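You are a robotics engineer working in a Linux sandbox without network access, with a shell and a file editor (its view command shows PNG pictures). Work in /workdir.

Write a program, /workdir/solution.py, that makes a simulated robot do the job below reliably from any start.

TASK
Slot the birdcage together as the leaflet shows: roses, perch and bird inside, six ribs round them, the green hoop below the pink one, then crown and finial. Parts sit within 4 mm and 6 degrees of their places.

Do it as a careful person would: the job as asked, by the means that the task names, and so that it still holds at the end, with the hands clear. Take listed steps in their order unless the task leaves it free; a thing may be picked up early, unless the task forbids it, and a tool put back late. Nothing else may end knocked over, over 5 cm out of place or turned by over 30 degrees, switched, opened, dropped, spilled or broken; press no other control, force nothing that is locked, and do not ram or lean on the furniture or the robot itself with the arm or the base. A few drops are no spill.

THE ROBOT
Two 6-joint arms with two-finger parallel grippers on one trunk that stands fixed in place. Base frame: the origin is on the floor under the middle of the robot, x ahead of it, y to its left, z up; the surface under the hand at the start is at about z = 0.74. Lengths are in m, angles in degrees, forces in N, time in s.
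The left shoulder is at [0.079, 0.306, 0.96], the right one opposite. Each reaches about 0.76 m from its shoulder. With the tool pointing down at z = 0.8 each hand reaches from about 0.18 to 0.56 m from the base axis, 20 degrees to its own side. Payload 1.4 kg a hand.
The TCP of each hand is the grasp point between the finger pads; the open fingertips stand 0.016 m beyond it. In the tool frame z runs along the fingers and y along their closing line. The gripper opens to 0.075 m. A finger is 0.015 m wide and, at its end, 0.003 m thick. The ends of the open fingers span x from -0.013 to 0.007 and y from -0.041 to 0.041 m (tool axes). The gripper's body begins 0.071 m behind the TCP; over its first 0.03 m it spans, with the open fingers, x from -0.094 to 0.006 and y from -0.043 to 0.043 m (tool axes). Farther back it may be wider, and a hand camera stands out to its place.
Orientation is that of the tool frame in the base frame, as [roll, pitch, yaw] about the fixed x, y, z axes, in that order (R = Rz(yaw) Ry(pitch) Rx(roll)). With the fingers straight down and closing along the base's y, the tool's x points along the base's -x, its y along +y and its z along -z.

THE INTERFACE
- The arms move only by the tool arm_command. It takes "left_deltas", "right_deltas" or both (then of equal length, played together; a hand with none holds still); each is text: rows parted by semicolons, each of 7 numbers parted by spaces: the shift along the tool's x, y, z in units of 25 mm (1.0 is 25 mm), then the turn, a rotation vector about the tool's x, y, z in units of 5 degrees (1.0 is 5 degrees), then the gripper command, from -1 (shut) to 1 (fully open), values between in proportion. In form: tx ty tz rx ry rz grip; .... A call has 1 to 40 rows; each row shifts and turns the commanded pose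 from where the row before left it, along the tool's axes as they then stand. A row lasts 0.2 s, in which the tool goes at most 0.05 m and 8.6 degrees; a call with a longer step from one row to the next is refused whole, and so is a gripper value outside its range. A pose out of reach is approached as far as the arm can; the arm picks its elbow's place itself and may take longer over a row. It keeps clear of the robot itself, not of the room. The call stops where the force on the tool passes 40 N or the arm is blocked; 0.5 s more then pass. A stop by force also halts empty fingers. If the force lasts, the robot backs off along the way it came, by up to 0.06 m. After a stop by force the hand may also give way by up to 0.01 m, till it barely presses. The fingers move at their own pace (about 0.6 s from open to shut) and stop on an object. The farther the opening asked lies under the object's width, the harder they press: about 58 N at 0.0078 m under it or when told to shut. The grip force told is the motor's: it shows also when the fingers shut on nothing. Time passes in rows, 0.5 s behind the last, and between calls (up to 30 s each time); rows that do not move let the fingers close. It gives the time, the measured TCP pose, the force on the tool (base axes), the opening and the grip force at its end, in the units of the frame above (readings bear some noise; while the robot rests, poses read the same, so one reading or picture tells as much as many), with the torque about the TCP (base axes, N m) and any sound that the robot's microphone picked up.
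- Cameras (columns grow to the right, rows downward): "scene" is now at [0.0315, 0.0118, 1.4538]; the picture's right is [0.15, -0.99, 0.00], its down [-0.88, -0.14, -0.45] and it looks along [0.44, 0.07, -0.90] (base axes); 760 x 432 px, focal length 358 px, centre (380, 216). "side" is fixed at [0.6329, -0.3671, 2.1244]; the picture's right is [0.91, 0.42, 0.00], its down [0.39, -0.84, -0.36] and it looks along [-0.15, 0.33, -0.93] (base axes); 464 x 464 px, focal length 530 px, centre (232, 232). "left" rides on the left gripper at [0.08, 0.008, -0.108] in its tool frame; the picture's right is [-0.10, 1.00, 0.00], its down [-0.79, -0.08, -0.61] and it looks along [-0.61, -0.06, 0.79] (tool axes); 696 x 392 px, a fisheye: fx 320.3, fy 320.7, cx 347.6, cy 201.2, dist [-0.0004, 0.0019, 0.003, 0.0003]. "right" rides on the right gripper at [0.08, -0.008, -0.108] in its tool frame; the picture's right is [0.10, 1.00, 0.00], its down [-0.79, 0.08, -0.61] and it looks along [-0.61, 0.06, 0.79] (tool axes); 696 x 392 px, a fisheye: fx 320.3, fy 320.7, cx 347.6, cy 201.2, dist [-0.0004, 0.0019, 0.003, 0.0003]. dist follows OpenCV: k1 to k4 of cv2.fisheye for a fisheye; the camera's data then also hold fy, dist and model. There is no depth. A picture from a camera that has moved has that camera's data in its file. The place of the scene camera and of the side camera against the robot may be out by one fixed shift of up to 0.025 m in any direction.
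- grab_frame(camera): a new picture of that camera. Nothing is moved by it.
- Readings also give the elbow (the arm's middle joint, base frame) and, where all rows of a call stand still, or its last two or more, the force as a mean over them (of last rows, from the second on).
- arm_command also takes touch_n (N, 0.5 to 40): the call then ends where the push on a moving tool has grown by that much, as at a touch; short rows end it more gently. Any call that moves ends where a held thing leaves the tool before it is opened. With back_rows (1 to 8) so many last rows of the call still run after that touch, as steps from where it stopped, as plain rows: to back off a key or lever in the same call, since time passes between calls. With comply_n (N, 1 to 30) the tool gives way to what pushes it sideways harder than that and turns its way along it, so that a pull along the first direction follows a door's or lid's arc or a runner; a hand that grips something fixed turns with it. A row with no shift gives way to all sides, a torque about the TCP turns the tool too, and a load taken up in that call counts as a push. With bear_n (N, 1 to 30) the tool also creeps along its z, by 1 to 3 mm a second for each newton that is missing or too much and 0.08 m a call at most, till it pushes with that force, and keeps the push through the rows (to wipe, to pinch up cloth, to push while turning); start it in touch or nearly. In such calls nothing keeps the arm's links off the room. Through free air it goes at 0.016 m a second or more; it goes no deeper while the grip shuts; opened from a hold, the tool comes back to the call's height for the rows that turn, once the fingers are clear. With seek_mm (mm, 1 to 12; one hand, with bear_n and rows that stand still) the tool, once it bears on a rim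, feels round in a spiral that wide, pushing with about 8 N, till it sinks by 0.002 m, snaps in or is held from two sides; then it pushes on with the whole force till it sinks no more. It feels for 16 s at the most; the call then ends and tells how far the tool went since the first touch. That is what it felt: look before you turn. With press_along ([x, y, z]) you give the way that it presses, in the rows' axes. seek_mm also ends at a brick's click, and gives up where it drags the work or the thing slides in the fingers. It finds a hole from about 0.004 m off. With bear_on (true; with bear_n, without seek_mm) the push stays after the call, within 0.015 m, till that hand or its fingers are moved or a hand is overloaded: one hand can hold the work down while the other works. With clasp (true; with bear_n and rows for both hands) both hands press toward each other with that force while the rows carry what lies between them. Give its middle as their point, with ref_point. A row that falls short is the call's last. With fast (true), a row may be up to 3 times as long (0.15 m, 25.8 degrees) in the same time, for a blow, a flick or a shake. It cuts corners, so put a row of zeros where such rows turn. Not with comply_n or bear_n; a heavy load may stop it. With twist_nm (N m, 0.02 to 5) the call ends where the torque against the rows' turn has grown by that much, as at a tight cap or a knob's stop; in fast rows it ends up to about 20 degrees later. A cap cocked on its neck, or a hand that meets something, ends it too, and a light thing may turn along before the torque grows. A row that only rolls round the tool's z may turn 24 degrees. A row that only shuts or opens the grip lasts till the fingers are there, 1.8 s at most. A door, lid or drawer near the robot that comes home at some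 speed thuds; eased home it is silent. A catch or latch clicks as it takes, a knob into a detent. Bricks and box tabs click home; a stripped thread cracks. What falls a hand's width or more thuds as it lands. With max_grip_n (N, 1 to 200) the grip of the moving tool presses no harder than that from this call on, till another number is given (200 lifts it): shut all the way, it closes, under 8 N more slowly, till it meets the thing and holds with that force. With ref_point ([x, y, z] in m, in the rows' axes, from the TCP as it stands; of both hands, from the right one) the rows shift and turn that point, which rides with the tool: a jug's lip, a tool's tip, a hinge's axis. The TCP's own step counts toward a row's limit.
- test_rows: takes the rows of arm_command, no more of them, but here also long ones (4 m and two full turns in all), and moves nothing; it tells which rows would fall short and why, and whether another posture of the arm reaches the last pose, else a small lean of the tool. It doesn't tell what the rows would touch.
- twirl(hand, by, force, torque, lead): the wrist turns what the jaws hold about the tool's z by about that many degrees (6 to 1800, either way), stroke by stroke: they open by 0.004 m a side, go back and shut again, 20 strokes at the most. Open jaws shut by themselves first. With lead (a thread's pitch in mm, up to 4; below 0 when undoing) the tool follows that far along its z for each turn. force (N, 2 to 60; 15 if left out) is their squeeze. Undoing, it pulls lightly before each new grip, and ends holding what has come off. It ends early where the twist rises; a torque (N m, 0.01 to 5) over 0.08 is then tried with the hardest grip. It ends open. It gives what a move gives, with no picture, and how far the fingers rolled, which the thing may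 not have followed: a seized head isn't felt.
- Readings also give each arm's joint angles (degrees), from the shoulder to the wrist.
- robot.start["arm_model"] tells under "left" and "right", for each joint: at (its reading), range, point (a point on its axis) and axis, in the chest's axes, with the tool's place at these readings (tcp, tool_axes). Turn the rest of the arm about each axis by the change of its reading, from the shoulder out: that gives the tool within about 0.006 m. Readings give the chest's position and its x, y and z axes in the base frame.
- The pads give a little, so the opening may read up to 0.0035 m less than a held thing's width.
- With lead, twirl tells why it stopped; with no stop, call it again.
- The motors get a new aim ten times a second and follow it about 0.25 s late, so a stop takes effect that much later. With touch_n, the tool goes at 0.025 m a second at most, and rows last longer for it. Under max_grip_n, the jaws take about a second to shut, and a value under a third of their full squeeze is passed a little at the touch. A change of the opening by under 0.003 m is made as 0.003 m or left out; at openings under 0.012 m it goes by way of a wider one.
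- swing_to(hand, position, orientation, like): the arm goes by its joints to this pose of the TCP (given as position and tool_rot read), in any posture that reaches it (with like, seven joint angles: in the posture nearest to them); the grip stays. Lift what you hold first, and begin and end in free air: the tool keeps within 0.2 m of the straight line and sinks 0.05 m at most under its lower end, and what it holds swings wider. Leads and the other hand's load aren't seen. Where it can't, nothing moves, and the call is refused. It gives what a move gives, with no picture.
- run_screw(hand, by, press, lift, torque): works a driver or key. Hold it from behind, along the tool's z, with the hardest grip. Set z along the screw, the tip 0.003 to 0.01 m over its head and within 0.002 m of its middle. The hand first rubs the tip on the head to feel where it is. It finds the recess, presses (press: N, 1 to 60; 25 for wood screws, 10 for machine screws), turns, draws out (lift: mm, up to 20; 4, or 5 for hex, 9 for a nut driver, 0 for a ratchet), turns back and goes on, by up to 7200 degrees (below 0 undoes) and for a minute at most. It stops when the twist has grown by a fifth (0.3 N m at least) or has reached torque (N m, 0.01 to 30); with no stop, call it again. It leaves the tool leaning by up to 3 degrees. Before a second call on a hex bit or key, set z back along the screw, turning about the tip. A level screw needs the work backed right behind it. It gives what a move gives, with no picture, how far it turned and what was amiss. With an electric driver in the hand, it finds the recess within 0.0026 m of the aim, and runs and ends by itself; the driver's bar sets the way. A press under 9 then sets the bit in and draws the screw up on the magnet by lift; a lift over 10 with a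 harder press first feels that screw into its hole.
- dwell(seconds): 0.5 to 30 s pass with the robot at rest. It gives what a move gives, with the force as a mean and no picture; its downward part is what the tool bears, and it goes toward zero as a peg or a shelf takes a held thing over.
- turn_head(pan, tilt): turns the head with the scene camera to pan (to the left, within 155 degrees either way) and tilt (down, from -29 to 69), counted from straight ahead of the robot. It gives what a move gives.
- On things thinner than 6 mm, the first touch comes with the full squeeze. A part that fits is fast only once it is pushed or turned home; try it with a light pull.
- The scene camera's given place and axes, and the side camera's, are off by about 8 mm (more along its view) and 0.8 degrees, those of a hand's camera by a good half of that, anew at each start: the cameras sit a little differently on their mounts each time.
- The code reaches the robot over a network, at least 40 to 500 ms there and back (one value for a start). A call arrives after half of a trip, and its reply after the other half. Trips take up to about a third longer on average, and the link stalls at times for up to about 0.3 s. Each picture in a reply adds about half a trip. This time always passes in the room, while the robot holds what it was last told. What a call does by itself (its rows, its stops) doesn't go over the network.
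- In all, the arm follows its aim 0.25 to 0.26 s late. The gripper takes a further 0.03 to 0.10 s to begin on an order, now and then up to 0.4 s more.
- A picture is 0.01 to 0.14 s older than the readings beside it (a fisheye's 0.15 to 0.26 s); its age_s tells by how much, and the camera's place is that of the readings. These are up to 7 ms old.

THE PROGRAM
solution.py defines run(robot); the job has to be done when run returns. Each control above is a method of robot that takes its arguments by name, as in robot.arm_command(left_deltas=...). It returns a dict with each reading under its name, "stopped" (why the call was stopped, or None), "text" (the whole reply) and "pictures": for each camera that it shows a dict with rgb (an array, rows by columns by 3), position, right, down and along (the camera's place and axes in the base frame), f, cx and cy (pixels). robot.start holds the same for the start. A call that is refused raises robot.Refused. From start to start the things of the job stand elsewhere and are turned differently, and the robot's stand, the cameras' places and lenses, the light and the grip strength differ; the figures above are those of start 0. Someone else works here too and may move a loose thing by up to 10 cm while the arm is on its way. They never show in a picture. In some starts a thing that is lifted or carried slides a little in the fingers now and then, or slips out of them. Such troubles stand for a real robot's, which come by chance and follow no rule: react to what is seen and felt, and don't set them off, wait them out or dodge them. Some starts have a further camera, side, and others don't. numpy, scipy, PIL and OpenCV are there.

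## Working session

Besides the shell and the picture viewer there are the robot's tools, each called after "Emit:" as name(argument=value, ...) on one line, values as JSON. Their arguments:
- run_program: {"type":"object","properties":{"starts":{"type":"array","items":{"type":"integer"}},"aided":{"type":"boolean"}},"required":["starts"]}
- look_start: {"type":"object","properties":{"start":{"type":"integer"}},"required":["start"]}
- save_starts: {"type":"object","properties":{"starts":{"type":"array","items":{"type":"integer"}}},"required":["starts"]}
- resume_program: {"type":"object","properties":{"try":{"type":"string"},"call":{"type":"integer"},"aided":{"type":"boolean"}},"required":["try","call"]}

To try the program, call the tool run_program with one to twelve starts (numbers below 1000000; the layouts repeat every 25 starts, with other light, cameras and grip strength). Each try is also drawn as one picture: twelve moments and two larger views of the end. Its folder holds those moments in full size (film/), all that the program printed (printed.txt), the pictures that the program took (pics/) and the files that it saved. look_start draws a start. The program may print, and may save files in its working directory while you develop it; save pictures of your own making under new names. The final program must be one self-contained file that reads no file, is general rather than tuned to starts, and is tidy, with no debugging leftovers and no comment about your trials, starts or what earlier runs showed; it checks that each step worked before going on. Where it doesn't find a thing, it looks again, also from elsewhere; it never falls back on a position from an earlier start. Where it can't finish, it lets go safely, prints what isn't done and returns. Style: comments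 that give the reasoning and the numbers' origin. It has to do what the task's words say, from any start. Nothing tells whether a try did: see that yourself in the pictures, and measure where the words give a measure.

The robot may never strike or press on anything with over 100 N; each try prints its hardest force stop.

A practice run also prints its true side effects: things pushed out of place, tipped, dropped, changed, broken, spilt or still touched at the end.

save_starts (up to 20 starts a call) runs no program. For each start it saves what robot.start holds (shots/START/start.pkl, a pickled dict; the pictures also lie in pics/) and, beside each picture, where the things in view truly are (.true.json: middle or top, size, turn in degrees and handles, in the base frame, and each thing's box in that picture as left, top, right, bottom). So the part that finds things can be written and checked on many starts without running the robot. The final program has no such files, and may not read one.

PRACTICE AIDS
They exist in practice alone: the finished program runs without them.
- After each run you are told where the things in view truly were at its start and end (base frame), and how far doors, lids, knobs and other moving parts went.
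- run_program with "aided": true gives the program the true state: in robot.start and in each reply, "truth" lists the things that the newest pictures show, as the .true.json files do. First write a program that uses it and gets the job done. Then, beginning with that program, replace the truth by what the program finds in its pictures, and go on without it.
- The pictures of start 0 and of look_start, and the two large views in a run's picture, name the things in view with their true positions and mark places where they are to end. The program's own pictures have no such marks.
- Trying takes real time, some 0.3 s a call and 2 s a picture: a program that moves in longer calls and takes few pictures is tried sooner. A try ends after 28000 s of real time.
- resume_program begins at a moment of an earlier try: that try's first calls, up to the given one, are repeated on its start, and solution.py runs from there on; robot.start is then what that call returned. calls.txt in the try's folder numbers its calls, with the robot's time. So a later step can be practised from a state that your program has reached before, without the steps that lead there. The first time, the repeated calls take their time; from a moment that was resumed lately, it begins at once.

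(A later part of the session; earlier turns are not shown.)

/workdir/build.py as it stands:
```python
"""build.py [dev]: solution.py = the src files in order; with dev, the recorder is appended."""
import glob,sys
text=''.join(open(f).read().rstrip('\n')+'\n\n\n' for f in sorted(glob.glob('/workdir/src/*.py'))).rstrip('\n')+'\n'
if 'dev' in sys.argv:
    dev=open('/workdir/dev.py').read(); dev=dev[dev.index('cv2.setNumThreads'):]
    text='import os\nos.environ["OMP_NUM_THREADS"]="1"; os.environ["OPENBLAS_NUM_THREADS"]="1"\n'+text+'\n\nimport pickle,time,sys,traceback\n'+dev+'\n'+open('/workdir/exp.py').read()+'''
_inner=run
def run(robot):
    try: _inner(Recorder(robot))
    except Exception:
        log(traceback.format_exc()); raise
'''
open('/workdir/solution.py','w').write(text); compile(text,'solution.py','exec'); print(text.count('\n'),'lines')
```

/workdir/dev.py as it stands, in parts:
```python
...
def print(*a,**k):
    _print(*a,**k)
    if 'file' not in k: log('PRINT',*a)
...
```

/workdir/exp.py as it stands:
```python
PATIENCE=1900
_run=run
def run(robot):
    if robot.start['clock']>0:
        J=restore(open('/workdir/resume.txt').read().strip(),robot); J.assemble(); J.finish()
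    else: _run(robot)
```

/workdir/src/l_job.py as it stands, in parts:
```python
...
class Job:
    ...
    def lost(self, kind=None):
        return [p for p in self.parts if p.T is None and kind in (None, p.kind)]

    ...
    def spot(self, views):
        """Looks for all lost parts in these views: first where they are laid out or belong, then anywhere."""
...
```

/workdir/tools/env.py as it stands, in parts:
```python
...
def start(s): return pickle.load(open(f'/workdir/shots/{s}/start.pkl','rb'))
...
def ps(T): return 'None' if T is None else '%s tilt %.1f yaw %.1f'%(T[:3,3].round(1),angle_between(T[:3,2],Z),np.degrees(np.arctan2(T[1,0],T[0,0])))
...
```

```bash
cd /workdir; cat src/k_plan.py; cat src/g_room.py
```

```text
# ----------------------------------------------------------------------------------------------
# Planning. A part goes to its place in the hand that picks it up if one grasp serves at both ends;
# else it changes hands in the air, or is set down where, and turned as, it can be taken better.
# ----------------------------------------------------------------------------------------------

PICK_LIFT = 30
SIGHT = np.array([-0.33, 0, 0.94])        # in the tool: the camera's best line of sight, clear of the fingertips

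Meeting = collections.namedtuple("Meeting", "cost hold giver_tool taker")
Relay = collections.namedtuple("Relay", "cost hold stance")


def either_hand(room, *what):
    return sorted((stance for hand in HANDS for stance in stances(room, hand, *what)), key=lambda s: s.cost)


def direct_pick(picks, placings):
    """The cheapest pick whose hand and grasp also serve at the place, as (cost, pick), or None."""
    best = best_of_each(placings)
    pairs = [(pick.cost + best[key].cost, pick) for key, pick in best_of_each(picks).items() if key in best]
    return min(pairs, key=lambda pair: pair[0], default=None)


@functools.lru_cache(2)
def giving_poses(hand):
    """Easy poses in the space that both arms share (base frame), with a cost that keeps the part low over the table."""
    turns = [tool_turn(*angles) for angles in itertools.product(range(-180, 180, 20), (15, 35, 55, 75), range(-90, 91, 30))]
    spots = np.array(list(itertools.product((290, 345, 400), range(-160, 161, 80), (830, 870, 920, 980))), float)
    poses = np.tile(np.eye(4), (len(spots), len(turns), 1, 1))
    poses[..., :3, :3], poses[..., :3, 3] = turns, spots[:, None]
    poses = poses.reshape(-1, 4, 4)
    reach = np.minimum(*(joints_for(hand, T)[1] for T in (poses, backed(poses))))
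    poses, reach = poses[reach > 15], reach[reach > 15]
    return poses, 25 / np.minimum(reach, 35) + (poses[:, 2, 3] - 830) / 100 + (400 - poses[:, 0, 3]) / 150


def gap_between_grippers(relative, widths):
    """The least gap while the taker comes in open and shuts, and the giver opens. relative: taker in giver."""
    gap = np.inf
    for giver, taker, back in ((SPARE, 0, 0), (0, SPARE, 0), (0, SPARE, 18), (0, 0, 0), (SPARE, 0, -18)):
        (a, r), (b, s) = (gripper_balls(round(min(w + spare, WIDEST))) for w, spare in zip(widths, (giver, taker)))
        gap = min(gap, (cdist(a + Z * min(back, 0), carry(relative, b - Z * max(back, 0))) - r[:, None] - s).min())
        if gap < 4:
            break
    return gap


def near_any(poses, others, mm, degrees):
    """Which of an array of poses lie within so many mm and degrees of one of the others."""
    others = np.reshape(others, (-1, 4, 4))
    cosines = (np.einsum("aij,bij->ab", poses[:, :3, :3], others[:, :3, :3]) - 1) / 2
    return ((cdist(poses[:, :3, 3], others[:, :3, 3]) < mm) & (cosines > np.cos(np.radians(degrees)))).any(1)


def blindness(eyes, point):
    """A cost for each pose of a hand's camera that misses a point, or has too little mat in view to be located by it."""
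    seen = (np.r_[[point], np.mgrid[-200:141:40, -440:441:40, :1].reshape(3, -1).T] - eyes[:, None, :3, 3]) @ eyes[:, :3, :3]
    outside = np.maximum(angle_between(seen, seen * [1, 0, 1]) - 33, angle_between(seen * [1, 0, 1], Z) - 53)
    steradians = 40 ** 2 * eyes[:, 2, 3] * np.sum((outside[:, 1:] < 0) / np.linalg.norm(seen[:, 1:], axis=-1) ** 3, 1)
    return np.clip(outside[:, 0] / 10, 0, 2) + 1.2 * (steradians < 0.12)


def find_meeting(room, kind, holds, takings, shunned=()):
    """The best way to pass a part from one of the holds to one of the takings of the other hand, or None.

    shunned are tool poses that the giver keeps away from."""
    solid, turns = SOLIDS[kind], twins(kind)[::3 if kind in ROUND else 1]
    pairs = [(hold.cost + taking.cost, hold, taking, inverse(hold.grasp.G) @ twin @ taking.grasp.G)
             for hold in best_of_each(holds).values() for taking in best_of_each(takings).values()
             if hold.hand != taking.hand for twin in turns]
    # Two grippers can't come from nearly the same side; and the further apart they hold, the safer.
    pairs = sorted((p for p in pairs if p[3][2, 2] < 0.6), key=lambda p: p[0] + 30 / (10 + np.linalg.norm(p[3][:3, 3])))
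    givers, found, tried = {}, [], 0
    for cost, hold, taking, relative in pairs[:3000]:
        gap = gap_between_grippers(relative, (hold.grasp.width, taking.grasp.width))
        if gap < 4:
            continue
        if hold.hand not in givers:
            poses, costs = giving_poses(hold.hand)
            poses = inverse(room.board) @ poses
            clear = room.roughly_clear(poses, 20) & ~near_any(poses, shunned, 70, 35)
            givers[hold.hand] = poses[clear], costs[clear]
        poses, costs = givers[hold.hand]
        takers = poses @ relative
        reach = np.minimum(*(joints_for(taking.hand, room.board @ T)[1] for T in (takers, backed(takers))))
        those = np.nonzero(reach > 12)[0]
        those = those[room.roughly_clear(takers[those], 20) & room.roughly_clear(backed(takers[those]), 15)]
        # The taker's camera should have the mat behind the part, and not the bright wall.
        costs = cost + 15 / min(gap, 25) + costs + 25 / np.clip(reach, 1, 35) + 1.5 * (takers[:, 2, :3] @ SIGHT + 1)
        opening, load = min(taking.grasp.width + SPARE, WIDEST), (solid, inverse(hold.grasp.G))
        for k in those[np.argsort(costs[those])[:12]]:
            (a, r), (b, s) = (arm_balls(hand, room.board, T[None], WIDEST) for hand, T in ((hold.hand, poses[k]), (taking.hand, takers[k])))
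            arms_apart = (cdist(a[0, r > 25], b[0, s > 25]) - r[r > 25, None] - s[s > 25]).min() > 20
            if (arms_apart and room.clearance(hold.hand, np.array([poses[k], backed(poses[k])]), 40, load).min() > 18
                    and room.clearance(taking.hand, np.array([takers[k], backed(takers[k])]), opening).min() > 15):
                found.append(Meeting(costs[k], hold, poses[k], taking._replace(tool=takers[k], opening=opening, away=-takers[k, :3, 2])))
                break
        tried += 1
        if len(found) >= 8 or tried > (40 if found else 200):
            break
    return min(found, key=lambda m: m.cost, default=None)


def go_betweens(kind, held, placings):
    """Holds of the other hand that leave room both for the present hold and for one that serves at the place."""
    def go_together(a, b):
        relatives = inverse(a.G) @ twins(kind)[::3 if kind in ROUND else 1] @ b.G
        return any(T[2, 2] < 0 and gap_between_grippers(T, (a.width, b.width)) > 6 for T in relatives)

    onward = [s.grasp for s in best_of_each(placings).values() if s.hand == held.hand][:6]
    return [Stance(g.cost / 2, OTHER[held.hand], g, None, None, None) for g in GRASPS[kind]
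            if go_together(held.grasp, g) and any(go_together(g, last) for last in onward)]


def free_spots(room, kind):
    """Places on the bare mat with room round them, those midway between the arms first, no two close together."""
    radius = min(SOLIDS[kind].radius, 35)
    spots = np.array([(x, y, 0.0) for x in range(-190, 121, 15) for y in range(-400, 401, 15)])
    spots = spots[in_box(spots, MAT, -radius - 8)]
    space = room.tree.query(spots)[0] - radius
    base = carry(room.board, spots)
    cost = np.hypot((base[:, 0] - 400) / 120, base[:, 1] / 200) + 15 / np.clip(space, 1, 40)
    chosen = []
    for k in np.argsort(cost):
        if space[k] > 8 and all(np.linalg.norm(spots[k] - spot) > 70 for spot in chosen):
            chosen.append(spots[k])
    return chosen[:7]


def find_relay(room, kind, holds, placings, rests, margin=1.0):
    """The best way to set a part down, from one of the holds and in one of the rests, to be taken straight to its place."""
    solid, found = SOLIDS[kind], []
    holds, placing_grasps = best_of_each(holds), list({id(s.grasp): s.grasp for s in placings}.values())[:16]
    for number, spot in enumerate(free_spots(room, kind)):
        for rest in rests:
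            for yaw in range(0, 1 if kind in ROUND and abs(rest[2, 2]) > 0.99 else 360, 30):
                R = turn(Z * yaw) @ rest
                T = pose(R, spot - (R @ solid.middle) * [1, 1, 0] - Z * (solid.all_corners @ R[2]).min())
                onward = direct_pick(either_hand(room, kind, T, PICK_LIFT, placing_grasps), placings)
                for hand in {hand for hand, _ in holds} if onward else ():
                    grasps = [hold.grasp for hold in holds.values() if hold.hand == hand][:8]
                    for stance in stances(room, hand, kind, T, PICK_LIFT, grasps, margin)[:20]:
                        hold = holds[hand, id(stance.grasp)]
                        found.append(Relay(hold.cost + stance.cost + onward[0] + 0.2 * number, hold, stance))
        if found:
            break
    return min(found, key=lambda r: r.cost, default=None)


def find_put_down(room, hand, kind, P, opening):
    """The stance that brings a held part lowest onto a free spot of the mat, however it then tips over, or None."""
    solid, found = SOLIDS[kind], []
    turns = np.array([tool_turn(*angles) for angles in itertools.product(range(-180, 180, 20), range(0, 81, 10), range(-90, 91, 30))])
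    corners, middle = place_all(np.array([pose(R) for R in turns]), carry(P, solid.all_corners)), turns @ carry(P, solid.middle)
    lowest = corners[..., 2].min(1)
    for number, spot in enumerate(free_spots(room, kind)):
        tools = np.tile(np.eye(4), (len(turns), 1, 1))
        tools[:, :3, :3], tools[:, :3, 3] = turns, spot - np.c_[middle[:, :2], lowest]
        those = np.nonzero(np.minimum(*(joints_for(hand, room.board @ T)[1] for T in (tools, backed(tools)))) > 7)[0]
        those = those[room.roughly_clear(tools[those], 3)]
        costs = (middle[:, 2] - lowest) / 10 + turns[:, 2, 2] + 0.3 * number
        those = those[np.argsort(costs[those])[:60]]
        those = those[np.minimum(room.clearance(hand, tools[those], opening, (solid, P)),
                                 room.clearance(hand, backed(tools[those]), opening)) > 2]
        found += [Stance(costs[k], hand, None, tools[k], opening, -turns[k, :, 2]) for k in those[:1]]
    return min(found, key=lambda s: s.cost, default=None)


def at_rest(kind, T, eye):
    """A fitted pose of a loose part, set right by what is known of how things lie. eye is where it was seen from."""
    solid, axis = SOLIDS[kind], T[:3, 2]
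    if kind in ROUND:
        # Its spin is free, and is chosen so that its y is level. A tilt that is close to a rest is that rest.
        tilt, level = angle_between(axis, Z), np.ptp(support_under(carry(T, solid.skin(5.0)))) == 0
        rest = min((rest[1] for rest in RESTS[kind]), key=lambda rest: abs(rest - tilt))
        tilt = rest if abs(rest - tilt) < 5 and (level or rest % 180 == 0) else tilt
        R = turn(Z * np.degrees(np.arctan2(axis[1], axis[0])) * (tilt % 180 != 0)) @ turn(Y * tilt)
        T = pose(R, carry(T, solid.middle) - R @ solid.middle)
    if kind in PEG_DEPTH and axis[2] > 0.97 and T[2, 3] - support_under(T[:3, 3]) < 4:
        return T                                                                # its peg is in a hole
    # A picture tells the distance least well, so the part slides along the line of sight till it just touches.
    points = carry(T, np.vstack([solid.skin(), solid.all_corners]))
    sunk, afloat = ((points[:, 2] - support_under(points, grow)).min() for grow in (-2.5, 2.5))
    sight = unit(eye - T[:3, 3])
    return shifted(T, -(sunk if -8 < sunk < 0 else afloat if 0 < afloat < 3 else 0) * sight / max(sight[2], 0.5))


def vantages(room, hand, now, points, screens, balls, across=None, distances=(170, 220, 270, 330, 400)):
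    """Tool poses from which a hand's camera sees these points past screens and balls, best first.

    With across, a direction from which another camera looks, the best ones look at right angles to that."""
    turns = np.array([tool_turn(*angles) for angles in itertools.product(range(-180, 180, 15), range(0, 61, 12))])
    poses, costs, middle = [], [], points.mean(0)
    for distance, aside in itertools.product(distances, (0, -0.4, 0.4)):
        sight = turns @ unit(SIGHT + Y * aside)
        T = np.tile(np.eye(4), (len(turns), 1, 1))
        T[:, :3, :3], T[:, :3, 3] = turns, middle - distance * sight - turns @ MOUNT[hand][:3, 3]
        cost = distance / 100 + abs(aside) + np.abs(angle_between(sight, -Z) - (30 if across is None else 55)) / 30
        poses.append(T), costs.append(cost + (0 if across is None else 3 * (sight @ unit(across)) ** 2))
    poses, costs = np.concatenate(poses), np.concatenate(costs)
    joints, reach = joints_for(hand, room.board @ poses)
    costs += np.abs(joints - joints_for(hand, room.board @ now)[0]).max(1) / 100
    those = np.nonzero(reach > 8)[0]
    those = those[room.roughly_clear(poses[those], 22)]
    those = those[np.argsort(costs[those])[:150]]
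    those = those[room.clearance(hand, poses[those], 50) > 20][:40]
    for k in those:
        costs[k] += 4 * (1 - in_sight(carry(poses[k], MOUNT[hand][:3, 3]), points, screens, balls).mean())
    return poses[those[np.argsort(costs[those])]]
# ----------------------------------------------------------------------------------------------
# Clearance. An arm is a set of balls; what stands around is a cloud of surface points.
# ----------------------------------------------------------------------------------------------

CAMERA_RADIUS = 22


@functools.lru_cache(256)
def gripper_balls(opening):
    """Centres in the tool's frame and radii, for the fingers, the body, the camera and its stalk."""
    balls, z = [], 14.8
    while z > -62:
        back, thick = (np.interp(-z, -FINGER[:, 0], FINGER[:, k]) for k in (1, 2))
        r = thick / 2
        count = int((FINGER_FRONT - back - thick) / max(4, 1.4 * r)) + 2
        balls += [(x, side * (opening / 2 + r), z, r)
                  for x in np.linspace(FINGER_FRONT - r, back + r, count) for side in (-1, 1)]
        z -= max(3.5, 1.3 * r)
    balls += [(x, y, -75, 16) for x in (-8, -30, -52, -76) for y in (-35, -12, 12, 35)]
    balls += [(-44, 0, z, 32) for z in (-105, -130, -155, -180)]
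    balls += [(x, 0, -120, 10) for x in (0, 15, 30, 45, 60)] + [(82, y, -110, CAMERA_RADIUS) for y in (-6, 6)]
    balls = np.array(balls)
    return balls[:, :3], balls[:, 3]


OUTERMOST = np.array([[0, 0, 14, 0], [82, 0, -110, CAMERA_RADIUS], [-44, 0, -180, 32],
                      *([x, y, -75, 16] for x in (-8, -76) for y in (-35, 35))], float)


def place_all(poses, points):
    return points @ np.swapaxes(poses[:, :3, :3], 1, 2) + poses[:, None, :3, 3]


def arm_balls(hand, board, poses, opening, load=None):
    """The whole arm's balls in the board's frame, for an array of tool poses. load: a solid and its pose in the tool."""
    points, axes, _ = chain(hand, joints_for(hand, board @ poses)[0])
    shoulder, elbow, wrist, fork = points[:, 1], points[:, 2], points[:, 3], points[:, 4]
    links = np.stack([shoulder + s * (elbow - shoulder) for s in (0.4, 0.7, 1)]
                     + [elbow + s * (wrist - elbow) for s in (0.2, 0.4, 0.6, 0.8, 1)]
                     + [fork + out * axes[:, 4] for out in (35, 62)], 1)               # the wrist's yaw motor
    centres, radii = gripper_balls(round(opening))
    if load is not None:
        skin = carry(load[1], load[0].skin(5.0))
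        centres, radii = np.r_[centres, skin], np.r_[radii, np.zeros(len(skin))]
    return (np.concatenate([place_all(poses, centres), carry(inverse(board), links)], 1),
            np.r_[radii, 48, 48, 52, 48, 45, 45, 42, 42, 38, 42])


BEAM_FRONT, BEAM_Z = 165, (790, 856)      # base frame: the beam that both arms stand on, as their cameras see it
BEAM = Solid([(block([-50, BEAM_FRONT], [-450, 450], BEAM_Z), "dark")])
LEAFLET_FRONT = MAT[1] + 45               # the leaflet stands behind the mat


class Room:
    """What a hand has to keep clear of: things as (solid, pose) pairs, and perhaps the other arm's balls."""

    CUBE, CUBES, CORNER = 5, (140, 280, 70), np.array([-400, -700, -30])

    def __init__(self, board, things, other_arm=None):
        self.board, self.other_arm = board, other_arm
        self.tree = cKDTree(np.vstack([np.zeros((0, 3))] + [carry(T, solid.skin()) for solid, T in things]),
                            leafsize=32, balanced_tree=False, compact_nodes=False)
        self.field = np.zeros(self.CUBES, np.float32)         # distances from the cubes' middles, filled in as needed

    def _distance(self, points, slack=0.0):
        return np.minimum(self.tree.query(points, eps=slack, distance_upper_bound=95)[0], 95)

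    def _rough_distance(self, points):
        cubes = np.clip(((points - self.CORNER) / self.CUBE).astype(int), 0, np.array(self.CUBES) - 1)
        index = np.ravel_multi_index(np.moveaxis(cubes, -1, 0), self.CUBES)
        new = np.unique(index[self.field.flat[index] == 0])
        middles = (np.transpose(np.unravel_index(new, self.CUBES)) + 0.5) * self.CUBE + self.CORNER
        self.field.flat[new] = self._distance(middles, 0.15)
        return self.field.flat[index]

    def arm_gaps(self, centres, radii):
        others, sizes = self.other_arm
        return (cdist(centres.reshape(-1, 3), others) - sizes).min(1).reshape(centres.shape[:2]) - radii

    def ball_gaps(self, centres, radii, exact_under=None):
        """The gap round each ball of each row. It is exact for the row's nearest balls, or else under exact_under."""
        gap = self._rough_distance(centres) - radii
        near = gap < (np.minimum(gap.min(1, keepdims=True), 25) if exact_under is None else exact_under) + self.CUBE
        gap[near] = self._distance(centres[near]) - radii[np.nonzero(near)[1]]
        # It does no harm if a fingertip or a load grazes the mat, so for them it counts as a little lower.
        gap = np.minimum(gap, centres[..., 2] - ground_under(centres) - radii + 2.5 * (radii < 3))
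        gap = np.minimum(gap, np.maximum(LEAFLET_FRONT - centres[..., 0], centres[..., 2] - 350) - radii)
        x, _, z = np.moveaxis(carry(self.board, centres), -1, 0)
        # The robot refuses to bring a gripper's body within some 13 mm of the beam; the cameras' balls are ample as it is.
        beam = np.hypot(np.maximum(x - BEAM_FRONT, 0), z - np.clip(z, *BEAM_Z)) - np.where(radii == CAMERA_RADIUS, -5, 13)
        gap = np.minimum(gap, beam - radii)
        return gap if self.other_arm is None or not len(gap) else np.minimum(gap, self.arm_gaps(centres, radii))

    def gaps(self, centres, radii):
        """The least gap for each row of balls; gaps over 30 mm aren't told apart."""
        return np.minimum(self.ball_gaps(centres, radii).min(1), 30)

    def roughly_clear(self, poses, margin):
        """A quick first sieve for tool poses, by the gripper's outermost balls alone."""
        return self.gaps(place_all(poses, OUTERMOST[:, :3]), OUTERMOST[:, 3]) > margin

    def clearance(self, hand, poses, opening, load=None):
        """For each tool pose the least gap round the arm and its load."""
        return self.gaps(*arm_balls(hand, self.board, poses, opening, load)) if len(poses) else np.zeros(0)


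def straight(A, B, step=10.0):
    """Poses on the straight way from A to B, without A."""
    change = step_between(A, B)
    count = int(max(np.linalg.norm(change[:3]) / step, np.linalg.norm(change[3:]) / 3)) + 1
    return np.array([nudged(A, change * k / count) for k in range(1, count + 1)])


def evenly(a, b):
    """Postures at most 2 degrees apart that turn each joint evenly from a to b, without a."""
    count = int(np.abs(b - a).max() / 2) + 1
    return a + np.arange(1, count + 1)[:, None] / count * (b - a)


def grow_route(starts, goals, free):
    """Postures from one of the starts to one of the goals with free(a, b) between each two, or None.

    Two trees grow towards random postures and towards each other till they meet (RRT-Connect)."""
    trees, dice = [[[q] for q in starts], [[q] for q in goals]], np.random.default_rng(2)

    def extend(tree, target):
        route = min(tree, key=lambda r: np.abs(r[-1] - target).max())
        for q in [*evenly(route[-1], target)[5:-1:6], target]:
            if not free(route[-1], q):
                return route, False
            route = [*route, q]
            tree.append(route)
        return route, True

    for k in range(400):
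        target = starts[0] + dice.random() * (goals[0] - starts[0]) + dice.normal(0, 15 + k / 10, 6)
        one, _ = extend(trees[k % 2], np.clip(target, JOINT_LOW + 20, JOINT_HIGH - 10))
        two, met = extend(trees[1 - k % 2], one[-1])
        if met:
            rest = (one + two[-2::-1])[::-1 if k % 2 else 1]
            route = [rest.pop(0)]
            while rest:
                rest = rest[next(j for j in reversed(range(len(rest))) if j == 0 or free(route[-1], rest[j])):]
                route.append(rest.pop(0))
            return route
    return None


def find_way(room, hand, A, B, opening, load=None, share=1.0):
    """A way from A to B that stays in reach and keeps its distance from everything, or None.

    The hand and its load keep 20 mm off and the arm's links 28, or a share of that. Near either end a ball may come
    12 mm closer than it is there, but no closer than the closest of them; further on it has to gain room steadily."""
    ends, radii = arm_balls(hand, room.board, np.array([A, B]), opening, load)
    gaps, wanted = room.ball_gaps(ends, radii, 40), np.where(radii > 25, 28, 20) * share
    at_ends = np.maximum(gaps.min(1, keepdims=True), gaps - 12 / share ** 2) - 1.5
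    least_room = min(3.0, *joints_for(hand, room.board @ np.array([A, B]))[1]) - 1

    def fine(way):
        if joints_for(hand, room.board @ way)[1].min() < least_room:
            return False
        for k in range(min(4, len(way))):
            centres = arm_balls(hand, room.board, way[k::4], opening, load)[0]
            away = np.linalg.norm(centres[:, None] - ends, axis=-1)
            need = np.minimum(wanted, (at_ends + 0.25 * share * np.maximum(away - 25, 0)).min(1))
            if (room.ball_gaps(centres, radii, need) < need).any():
                return False
        return True

    def poses(postures):
        return inverse(room.board) @ chain(hand, postures)[2]

    def exits(T):
        """Postures that a straight move up or back along the fingers leads to."""
        moves = ((40, 0), (15, 40), (90, 0), (60, 60), (150, 0), (130, 70), (220, 30))
        stops = [U for up, back in moves for U in [shifted(T, Z * up - T[:3, 2] * back)] if fine(straight(T, U))]
        return joints_for(hand, room.board @ np.array([T, *stops]))[0]

    def free(a, b):
        return fine(poses(evenly(a, b)))

    starts, goals = exits(A), exits(B)
    pairs = sorted(itertools.product(starts, goals), key=lambda p: np.abs(np.diff([starts[0], *p, goals[0]], axis=0)).max(1).sum())
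    route = next((pair for pair in pairs if free(*pair)), None) or grow_route(starts, goals, free)
    if route is None:
        return find_way(room, hand, A, B, opening, load, 0.5) if share == 1 else None
    return np.concatenate([straight(A, poses(route[0])), *(poses(evenly(a, b)) for a, b in zip(route, route[1:])),
                           straight(poses(route[-1]), B)])
```

```bash
cd /workdir; export OMP_NUM_THREADS=1 OPENBLAS_NUM_THREADS=1; cat /tmp/a.txt | tail -17; cat tools/env.py; cat > /tmp/t.py <<'E'
exec(open('/workdir/tools/env.py').read())
class R:
    def __init__(s,n): s.start=start(n)
for n in (1,5,13):
    t=time.time(); J=Job(R(n)); print(n,ps(J.rig.board) if 'ps' in globals() else J.rig.board[:3,3],[v.located for v in J.rig.first_views],time.time()-t)
    J.spot(J.rig.first_views); print([p.kind for p in J.lost()],time.time()-t)
E
python /tmp/t.py
```

```text
6 rose t3/0s: PICK r r w27 @[-2,0,16] 40/30/r-6 o45 c1.2 -> in 40/60/r-6 o45 c1.7 
6 rose t29/3s: PICK r r w27 @[-2,0,17] 0/0/r0 o45 c1.3 -> in 0/-12/r0 o45 c2.2 [RRT 4 1s] 
6 rose t56/8s: PICK r r w27 @[-1,0,18] 10/180/r2 o45 c1.2 -> in 10/-45/r2 o45 c2.4 
6 perch t86/11s: PICK p r w16 @[-4,0,47] 21/-169/r4 o34 c2.4 -> in 70/45/r-9 o34 c1.5 
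6 bird t113/14s: PICK b r w2 @[-23,6,17] 14/155/r2 o20 c3.6 -> in 84/79/r-4 o20 c7.8 PICK b r w22 @[0,0,14] 45/-25/r-7 o40 c1.5 -> in 45/110/r-7 o40 c1.5 
6 rib t174/23s: PICK r l w12 @[2,2,59] 30/-90/r5 o30 c2.0 [RRT 4 1s] -> meet 11.0 55/-100/r0 r w4 @[-8,0,119] 23/61/r-3 o22 c5.1 [RRT 4 1s] -> in 75/30/r-10 o22 c4.1 
6 rib t231/31s: PICK r l w12 @[2,-10,60] 60/-90/r9 o30 c4.6 [RRT 3 0s] -> meet 8.5 55/-100/r0 r w4 @[-8,0,121] 49/-15/r6 o22 c3.1 [RRT 4 1s] [RRT 5 1s] -> in 30/-30/r-5 o22 c2.0 [RRT None 5s] [HALF] [RRT 4 5s] 
6 rib t294/46s: PICK r r w4 @[1,0,45] 60/0/r-9 o22 c1.1 [RRT None 7s] [HALF] [RRT 5 4s] -> in 60/90/r-9 o22 c1.1 
6 rib t329/63s: PICK r r w4 @[1,0,45] 60/0/r-9 o22 c1.1 -> in 60/30/r-9 o22 c1.3 
6 rib t362/67s: PICK r l w4 @[1,0,70] 45/0/r-7 o22 c1.1 -> in 45/-30/r-7 o22 c1.1 
6 rib t390/71s: PICK r l w4 @[1,0,70] 45/0/r-7 o22 c1.0 -> in 45/-90/r-7 o22 c1.1 
6 green  t414/74s: PICK g r w14 @[-95,0,5] 40/0/r-6 o32 c2.9 -> in 40/0/r-6 o32 c1.7 
6 pink h t451/78s: PICK p r w14 @[-89,0,5] 30/0/r-5 o32 c2.2 -> in 30/0/r-5 o32 c1.1 
6 crown t476/81s: PICK c r w55 @[0,0,10] 31/-157/r5 o73 c1.8 -> in 20/-30/r3 o73 c3.5 
6 finial t509/83s: PICK f l w16 @[-2,0,14] 40/-105/r-6 o34 c1.3 -> in 40/-45/r-6 o34 c2.0 
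6 DONE 15/15 clock 548 calls 224 rows 1845 pics 176 cpu 87
import sys,glob,pickle,time,json,os
for _f in sorted(glob.glob('/workdir/src/*.py')): exec(compile(open(_f).read(),_f,'exec'))
np.set_printoptions(precision=2,suppress=True,linewidth=200)
_o=dict(globals()); exec(open('/workdir/tools/old_board.py').read(),_o); old_locate=_o['locate_camera']
def rundir(run):
    a=str(run).split('s'); return sorted(glob.glob(f'/workdir/runs/{int(a[0]):03d}_start'+(a[1] if len(a)>1 else '*')))[0]
def load(run,n): return pickle.load(open(f'{rundir(run)}/shot{int(n):03d}.pkl','rb'))
def start(s): return pickle.load(open(f'/workdir/shots/{s}/start.pkl','rb'))
def truth(s):
    out={}
    for f in sorted(glob.glob(f'/workdir/shots/{s%25}/pics/*.true.json')):
        for t in json.load(open(f))['things']: out[(t['name'],tuple(t['centre']))]=t
    return list(out.values())
def true_board(s):
    t=[t for t in truth(s) if t['name']=='green hoop'][0]; c=np.array(t['centre'])*1000
    return pose(p=[c[0]-10,c[1]+187,746])
def read_pose(rd,h): return pose(Rotation.from_euler('xyz',rd[h+'_tool_rot'],degrees=True).as_matrix(),np.array(rd[h+'_position'])*1000)
_s=open('/workdir/tools/meas.py').read(); exec(_s[_s.index('def ortho'):_s.index('def loc6')])
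def loc(run,n):
    d=load(run,n); v=View(d['pic']); B=true_board(int(rundir(run).split('start')[1])); g=inverse(B)@v.told
    r=old_locate(v,g,(12,3)); v.T=r[0] if r else g; v.ok=r is not None; v.read=d['read']; v.tool=inverse(B)@read_pose(d['read'],d['cam']) if d['cam'] in('left','right') else None; v.guess=g; v.hand=d['cam']
    v.opening=d['read'][d['cam']+'_grip_width']*1000 if d['cam'] in HANDS else 0; balance(v)
    return v
def balance(v):
    w=white_of(v); v.balanced=v.rgb/(w if w is not None else np.float32([180,180,180])); return v
def overlay(v,items,centre,half=34,S=300,screens=(),gamma=.75,dots=True):
    c=v.pixels(centre); h=half*v.f[0]/np.linalg.norm(centre-v.T[:3,3]); k=2*h/S; sg=-1 if v.dist is not None else 1
    im=cv2.warpAffine(v.rgb[:,:,::-1].copy(),np.array([[sg*k,0,c[0]-sg*h],[0,sg*k,c[1]-sg*h]]),(S,S),flags=cv2.INTER_CUBIC|cv2.WARP_INVERSE_MAP)
    im=np.uint8(255*np.clip(im/255,0,1)**gamma).copy()
    for j,(solid,T) in enumerate(items):
        for p in (v.pixels(outline(solid,T,v,[*v.screens,*screens],2.5)[0])-c)*sg/k+S/2: cv2.circle(im,tuple(np.int32(p*16)),12,((0,0,255),(0,255,255),(255,255,0))[j%3],-1,cv2.LINE_AA,4)
    return im
def shot(run,n):
    d=load(run,n); v=View(d['pic']); v.T=d['T']; v.tool=d['tool']; v.located=d['located']; v.balanced=v.rgb/d['white']; v.opening=d['opening']; v.hand=d['cam']; v.d=d; v.n=n
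    v.screens=[(gripper_solid(round(v.opening)),v.tool)] if v.tool is not None else []
    if 'screens' in d: v.screens=[(gripper_solid(o),T) for o,T in d['screens']]+[(BEAM,inverse(d['board']))]; v.arms=d['arms']; v.parts=d['parts']
    return v
def calls(run):
    f=open(rundir(run)+'/calls.pkl','rb'); out=[]
    while True:
        try: out.append(pickle.load(f))
        except EOFError: return out

def known(v,*but): return [(WOODWORK,np.eye(4)),(FLOOR,v.d.get("floor",np.eye(4)))]+[(SOLIDS[k],T) for i,(k,T,_) in enumerate(v.parts) if T is not None and i not in but]
def ps(T): return 'None' if T is None else '%s tilt %.1f yaw %.1f'%(T[:3,3].round(1),angle_between(T[:3,2],Z),np.degrees(np.arctan2(T[1,0],T[0,0])))
def th(T): z=T[:3,2]; return '%d/%d/r%d'%(round(angle_between(z,-Z)),round(np.degrees(np.arctan2(z[1],z[0]))),round(T[2,0]*10))
def gs(s): return '%s w%s @%s %s open %s c%.1f'%(s.hand[0],s.grasp and s.grasp.width,s.grasp and carry(s.grasp.G,Z*7).round().astype(int).tolist(),th(s.tool) if s.tool is not None else '',s.opening,s.cost)
def montage(ims,cols=4,name='a'):
    ims=list(ims)
    while len(ims)%cols: ims.append(0*ims[0])
    cv2.imwrite('/workdir/v/%s.png'%name,np.vstack([np.hstack(ims[i:i+cols]) for i in range(0,len(ims),cols)]))
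1 [480.2 -79.  746. ] tilt 0.0 yaw 0.4 [True, True, np.True_] 4.722816705703735
[] 13.850867748260498
5 [440.3 -24.5 746. ] tilt 0.0 yaw 3.8 [True, True, np.True_] 5.723892688751221
[] 14.837615489959717
13 [ 491.4 -137.3  746. ] tilt 0.0 yaw -0.1 [True, True, np.True_] 4.276352643966675
[] 13.75780701637268
```

```bash
cd /workdir; sed -i 's/PATIENCE=1900/PATIENCE=1300/' exp.py; python build.py dev; rm -rf src_v4; cp -r src src_v4
```

```text
2565 lines
```

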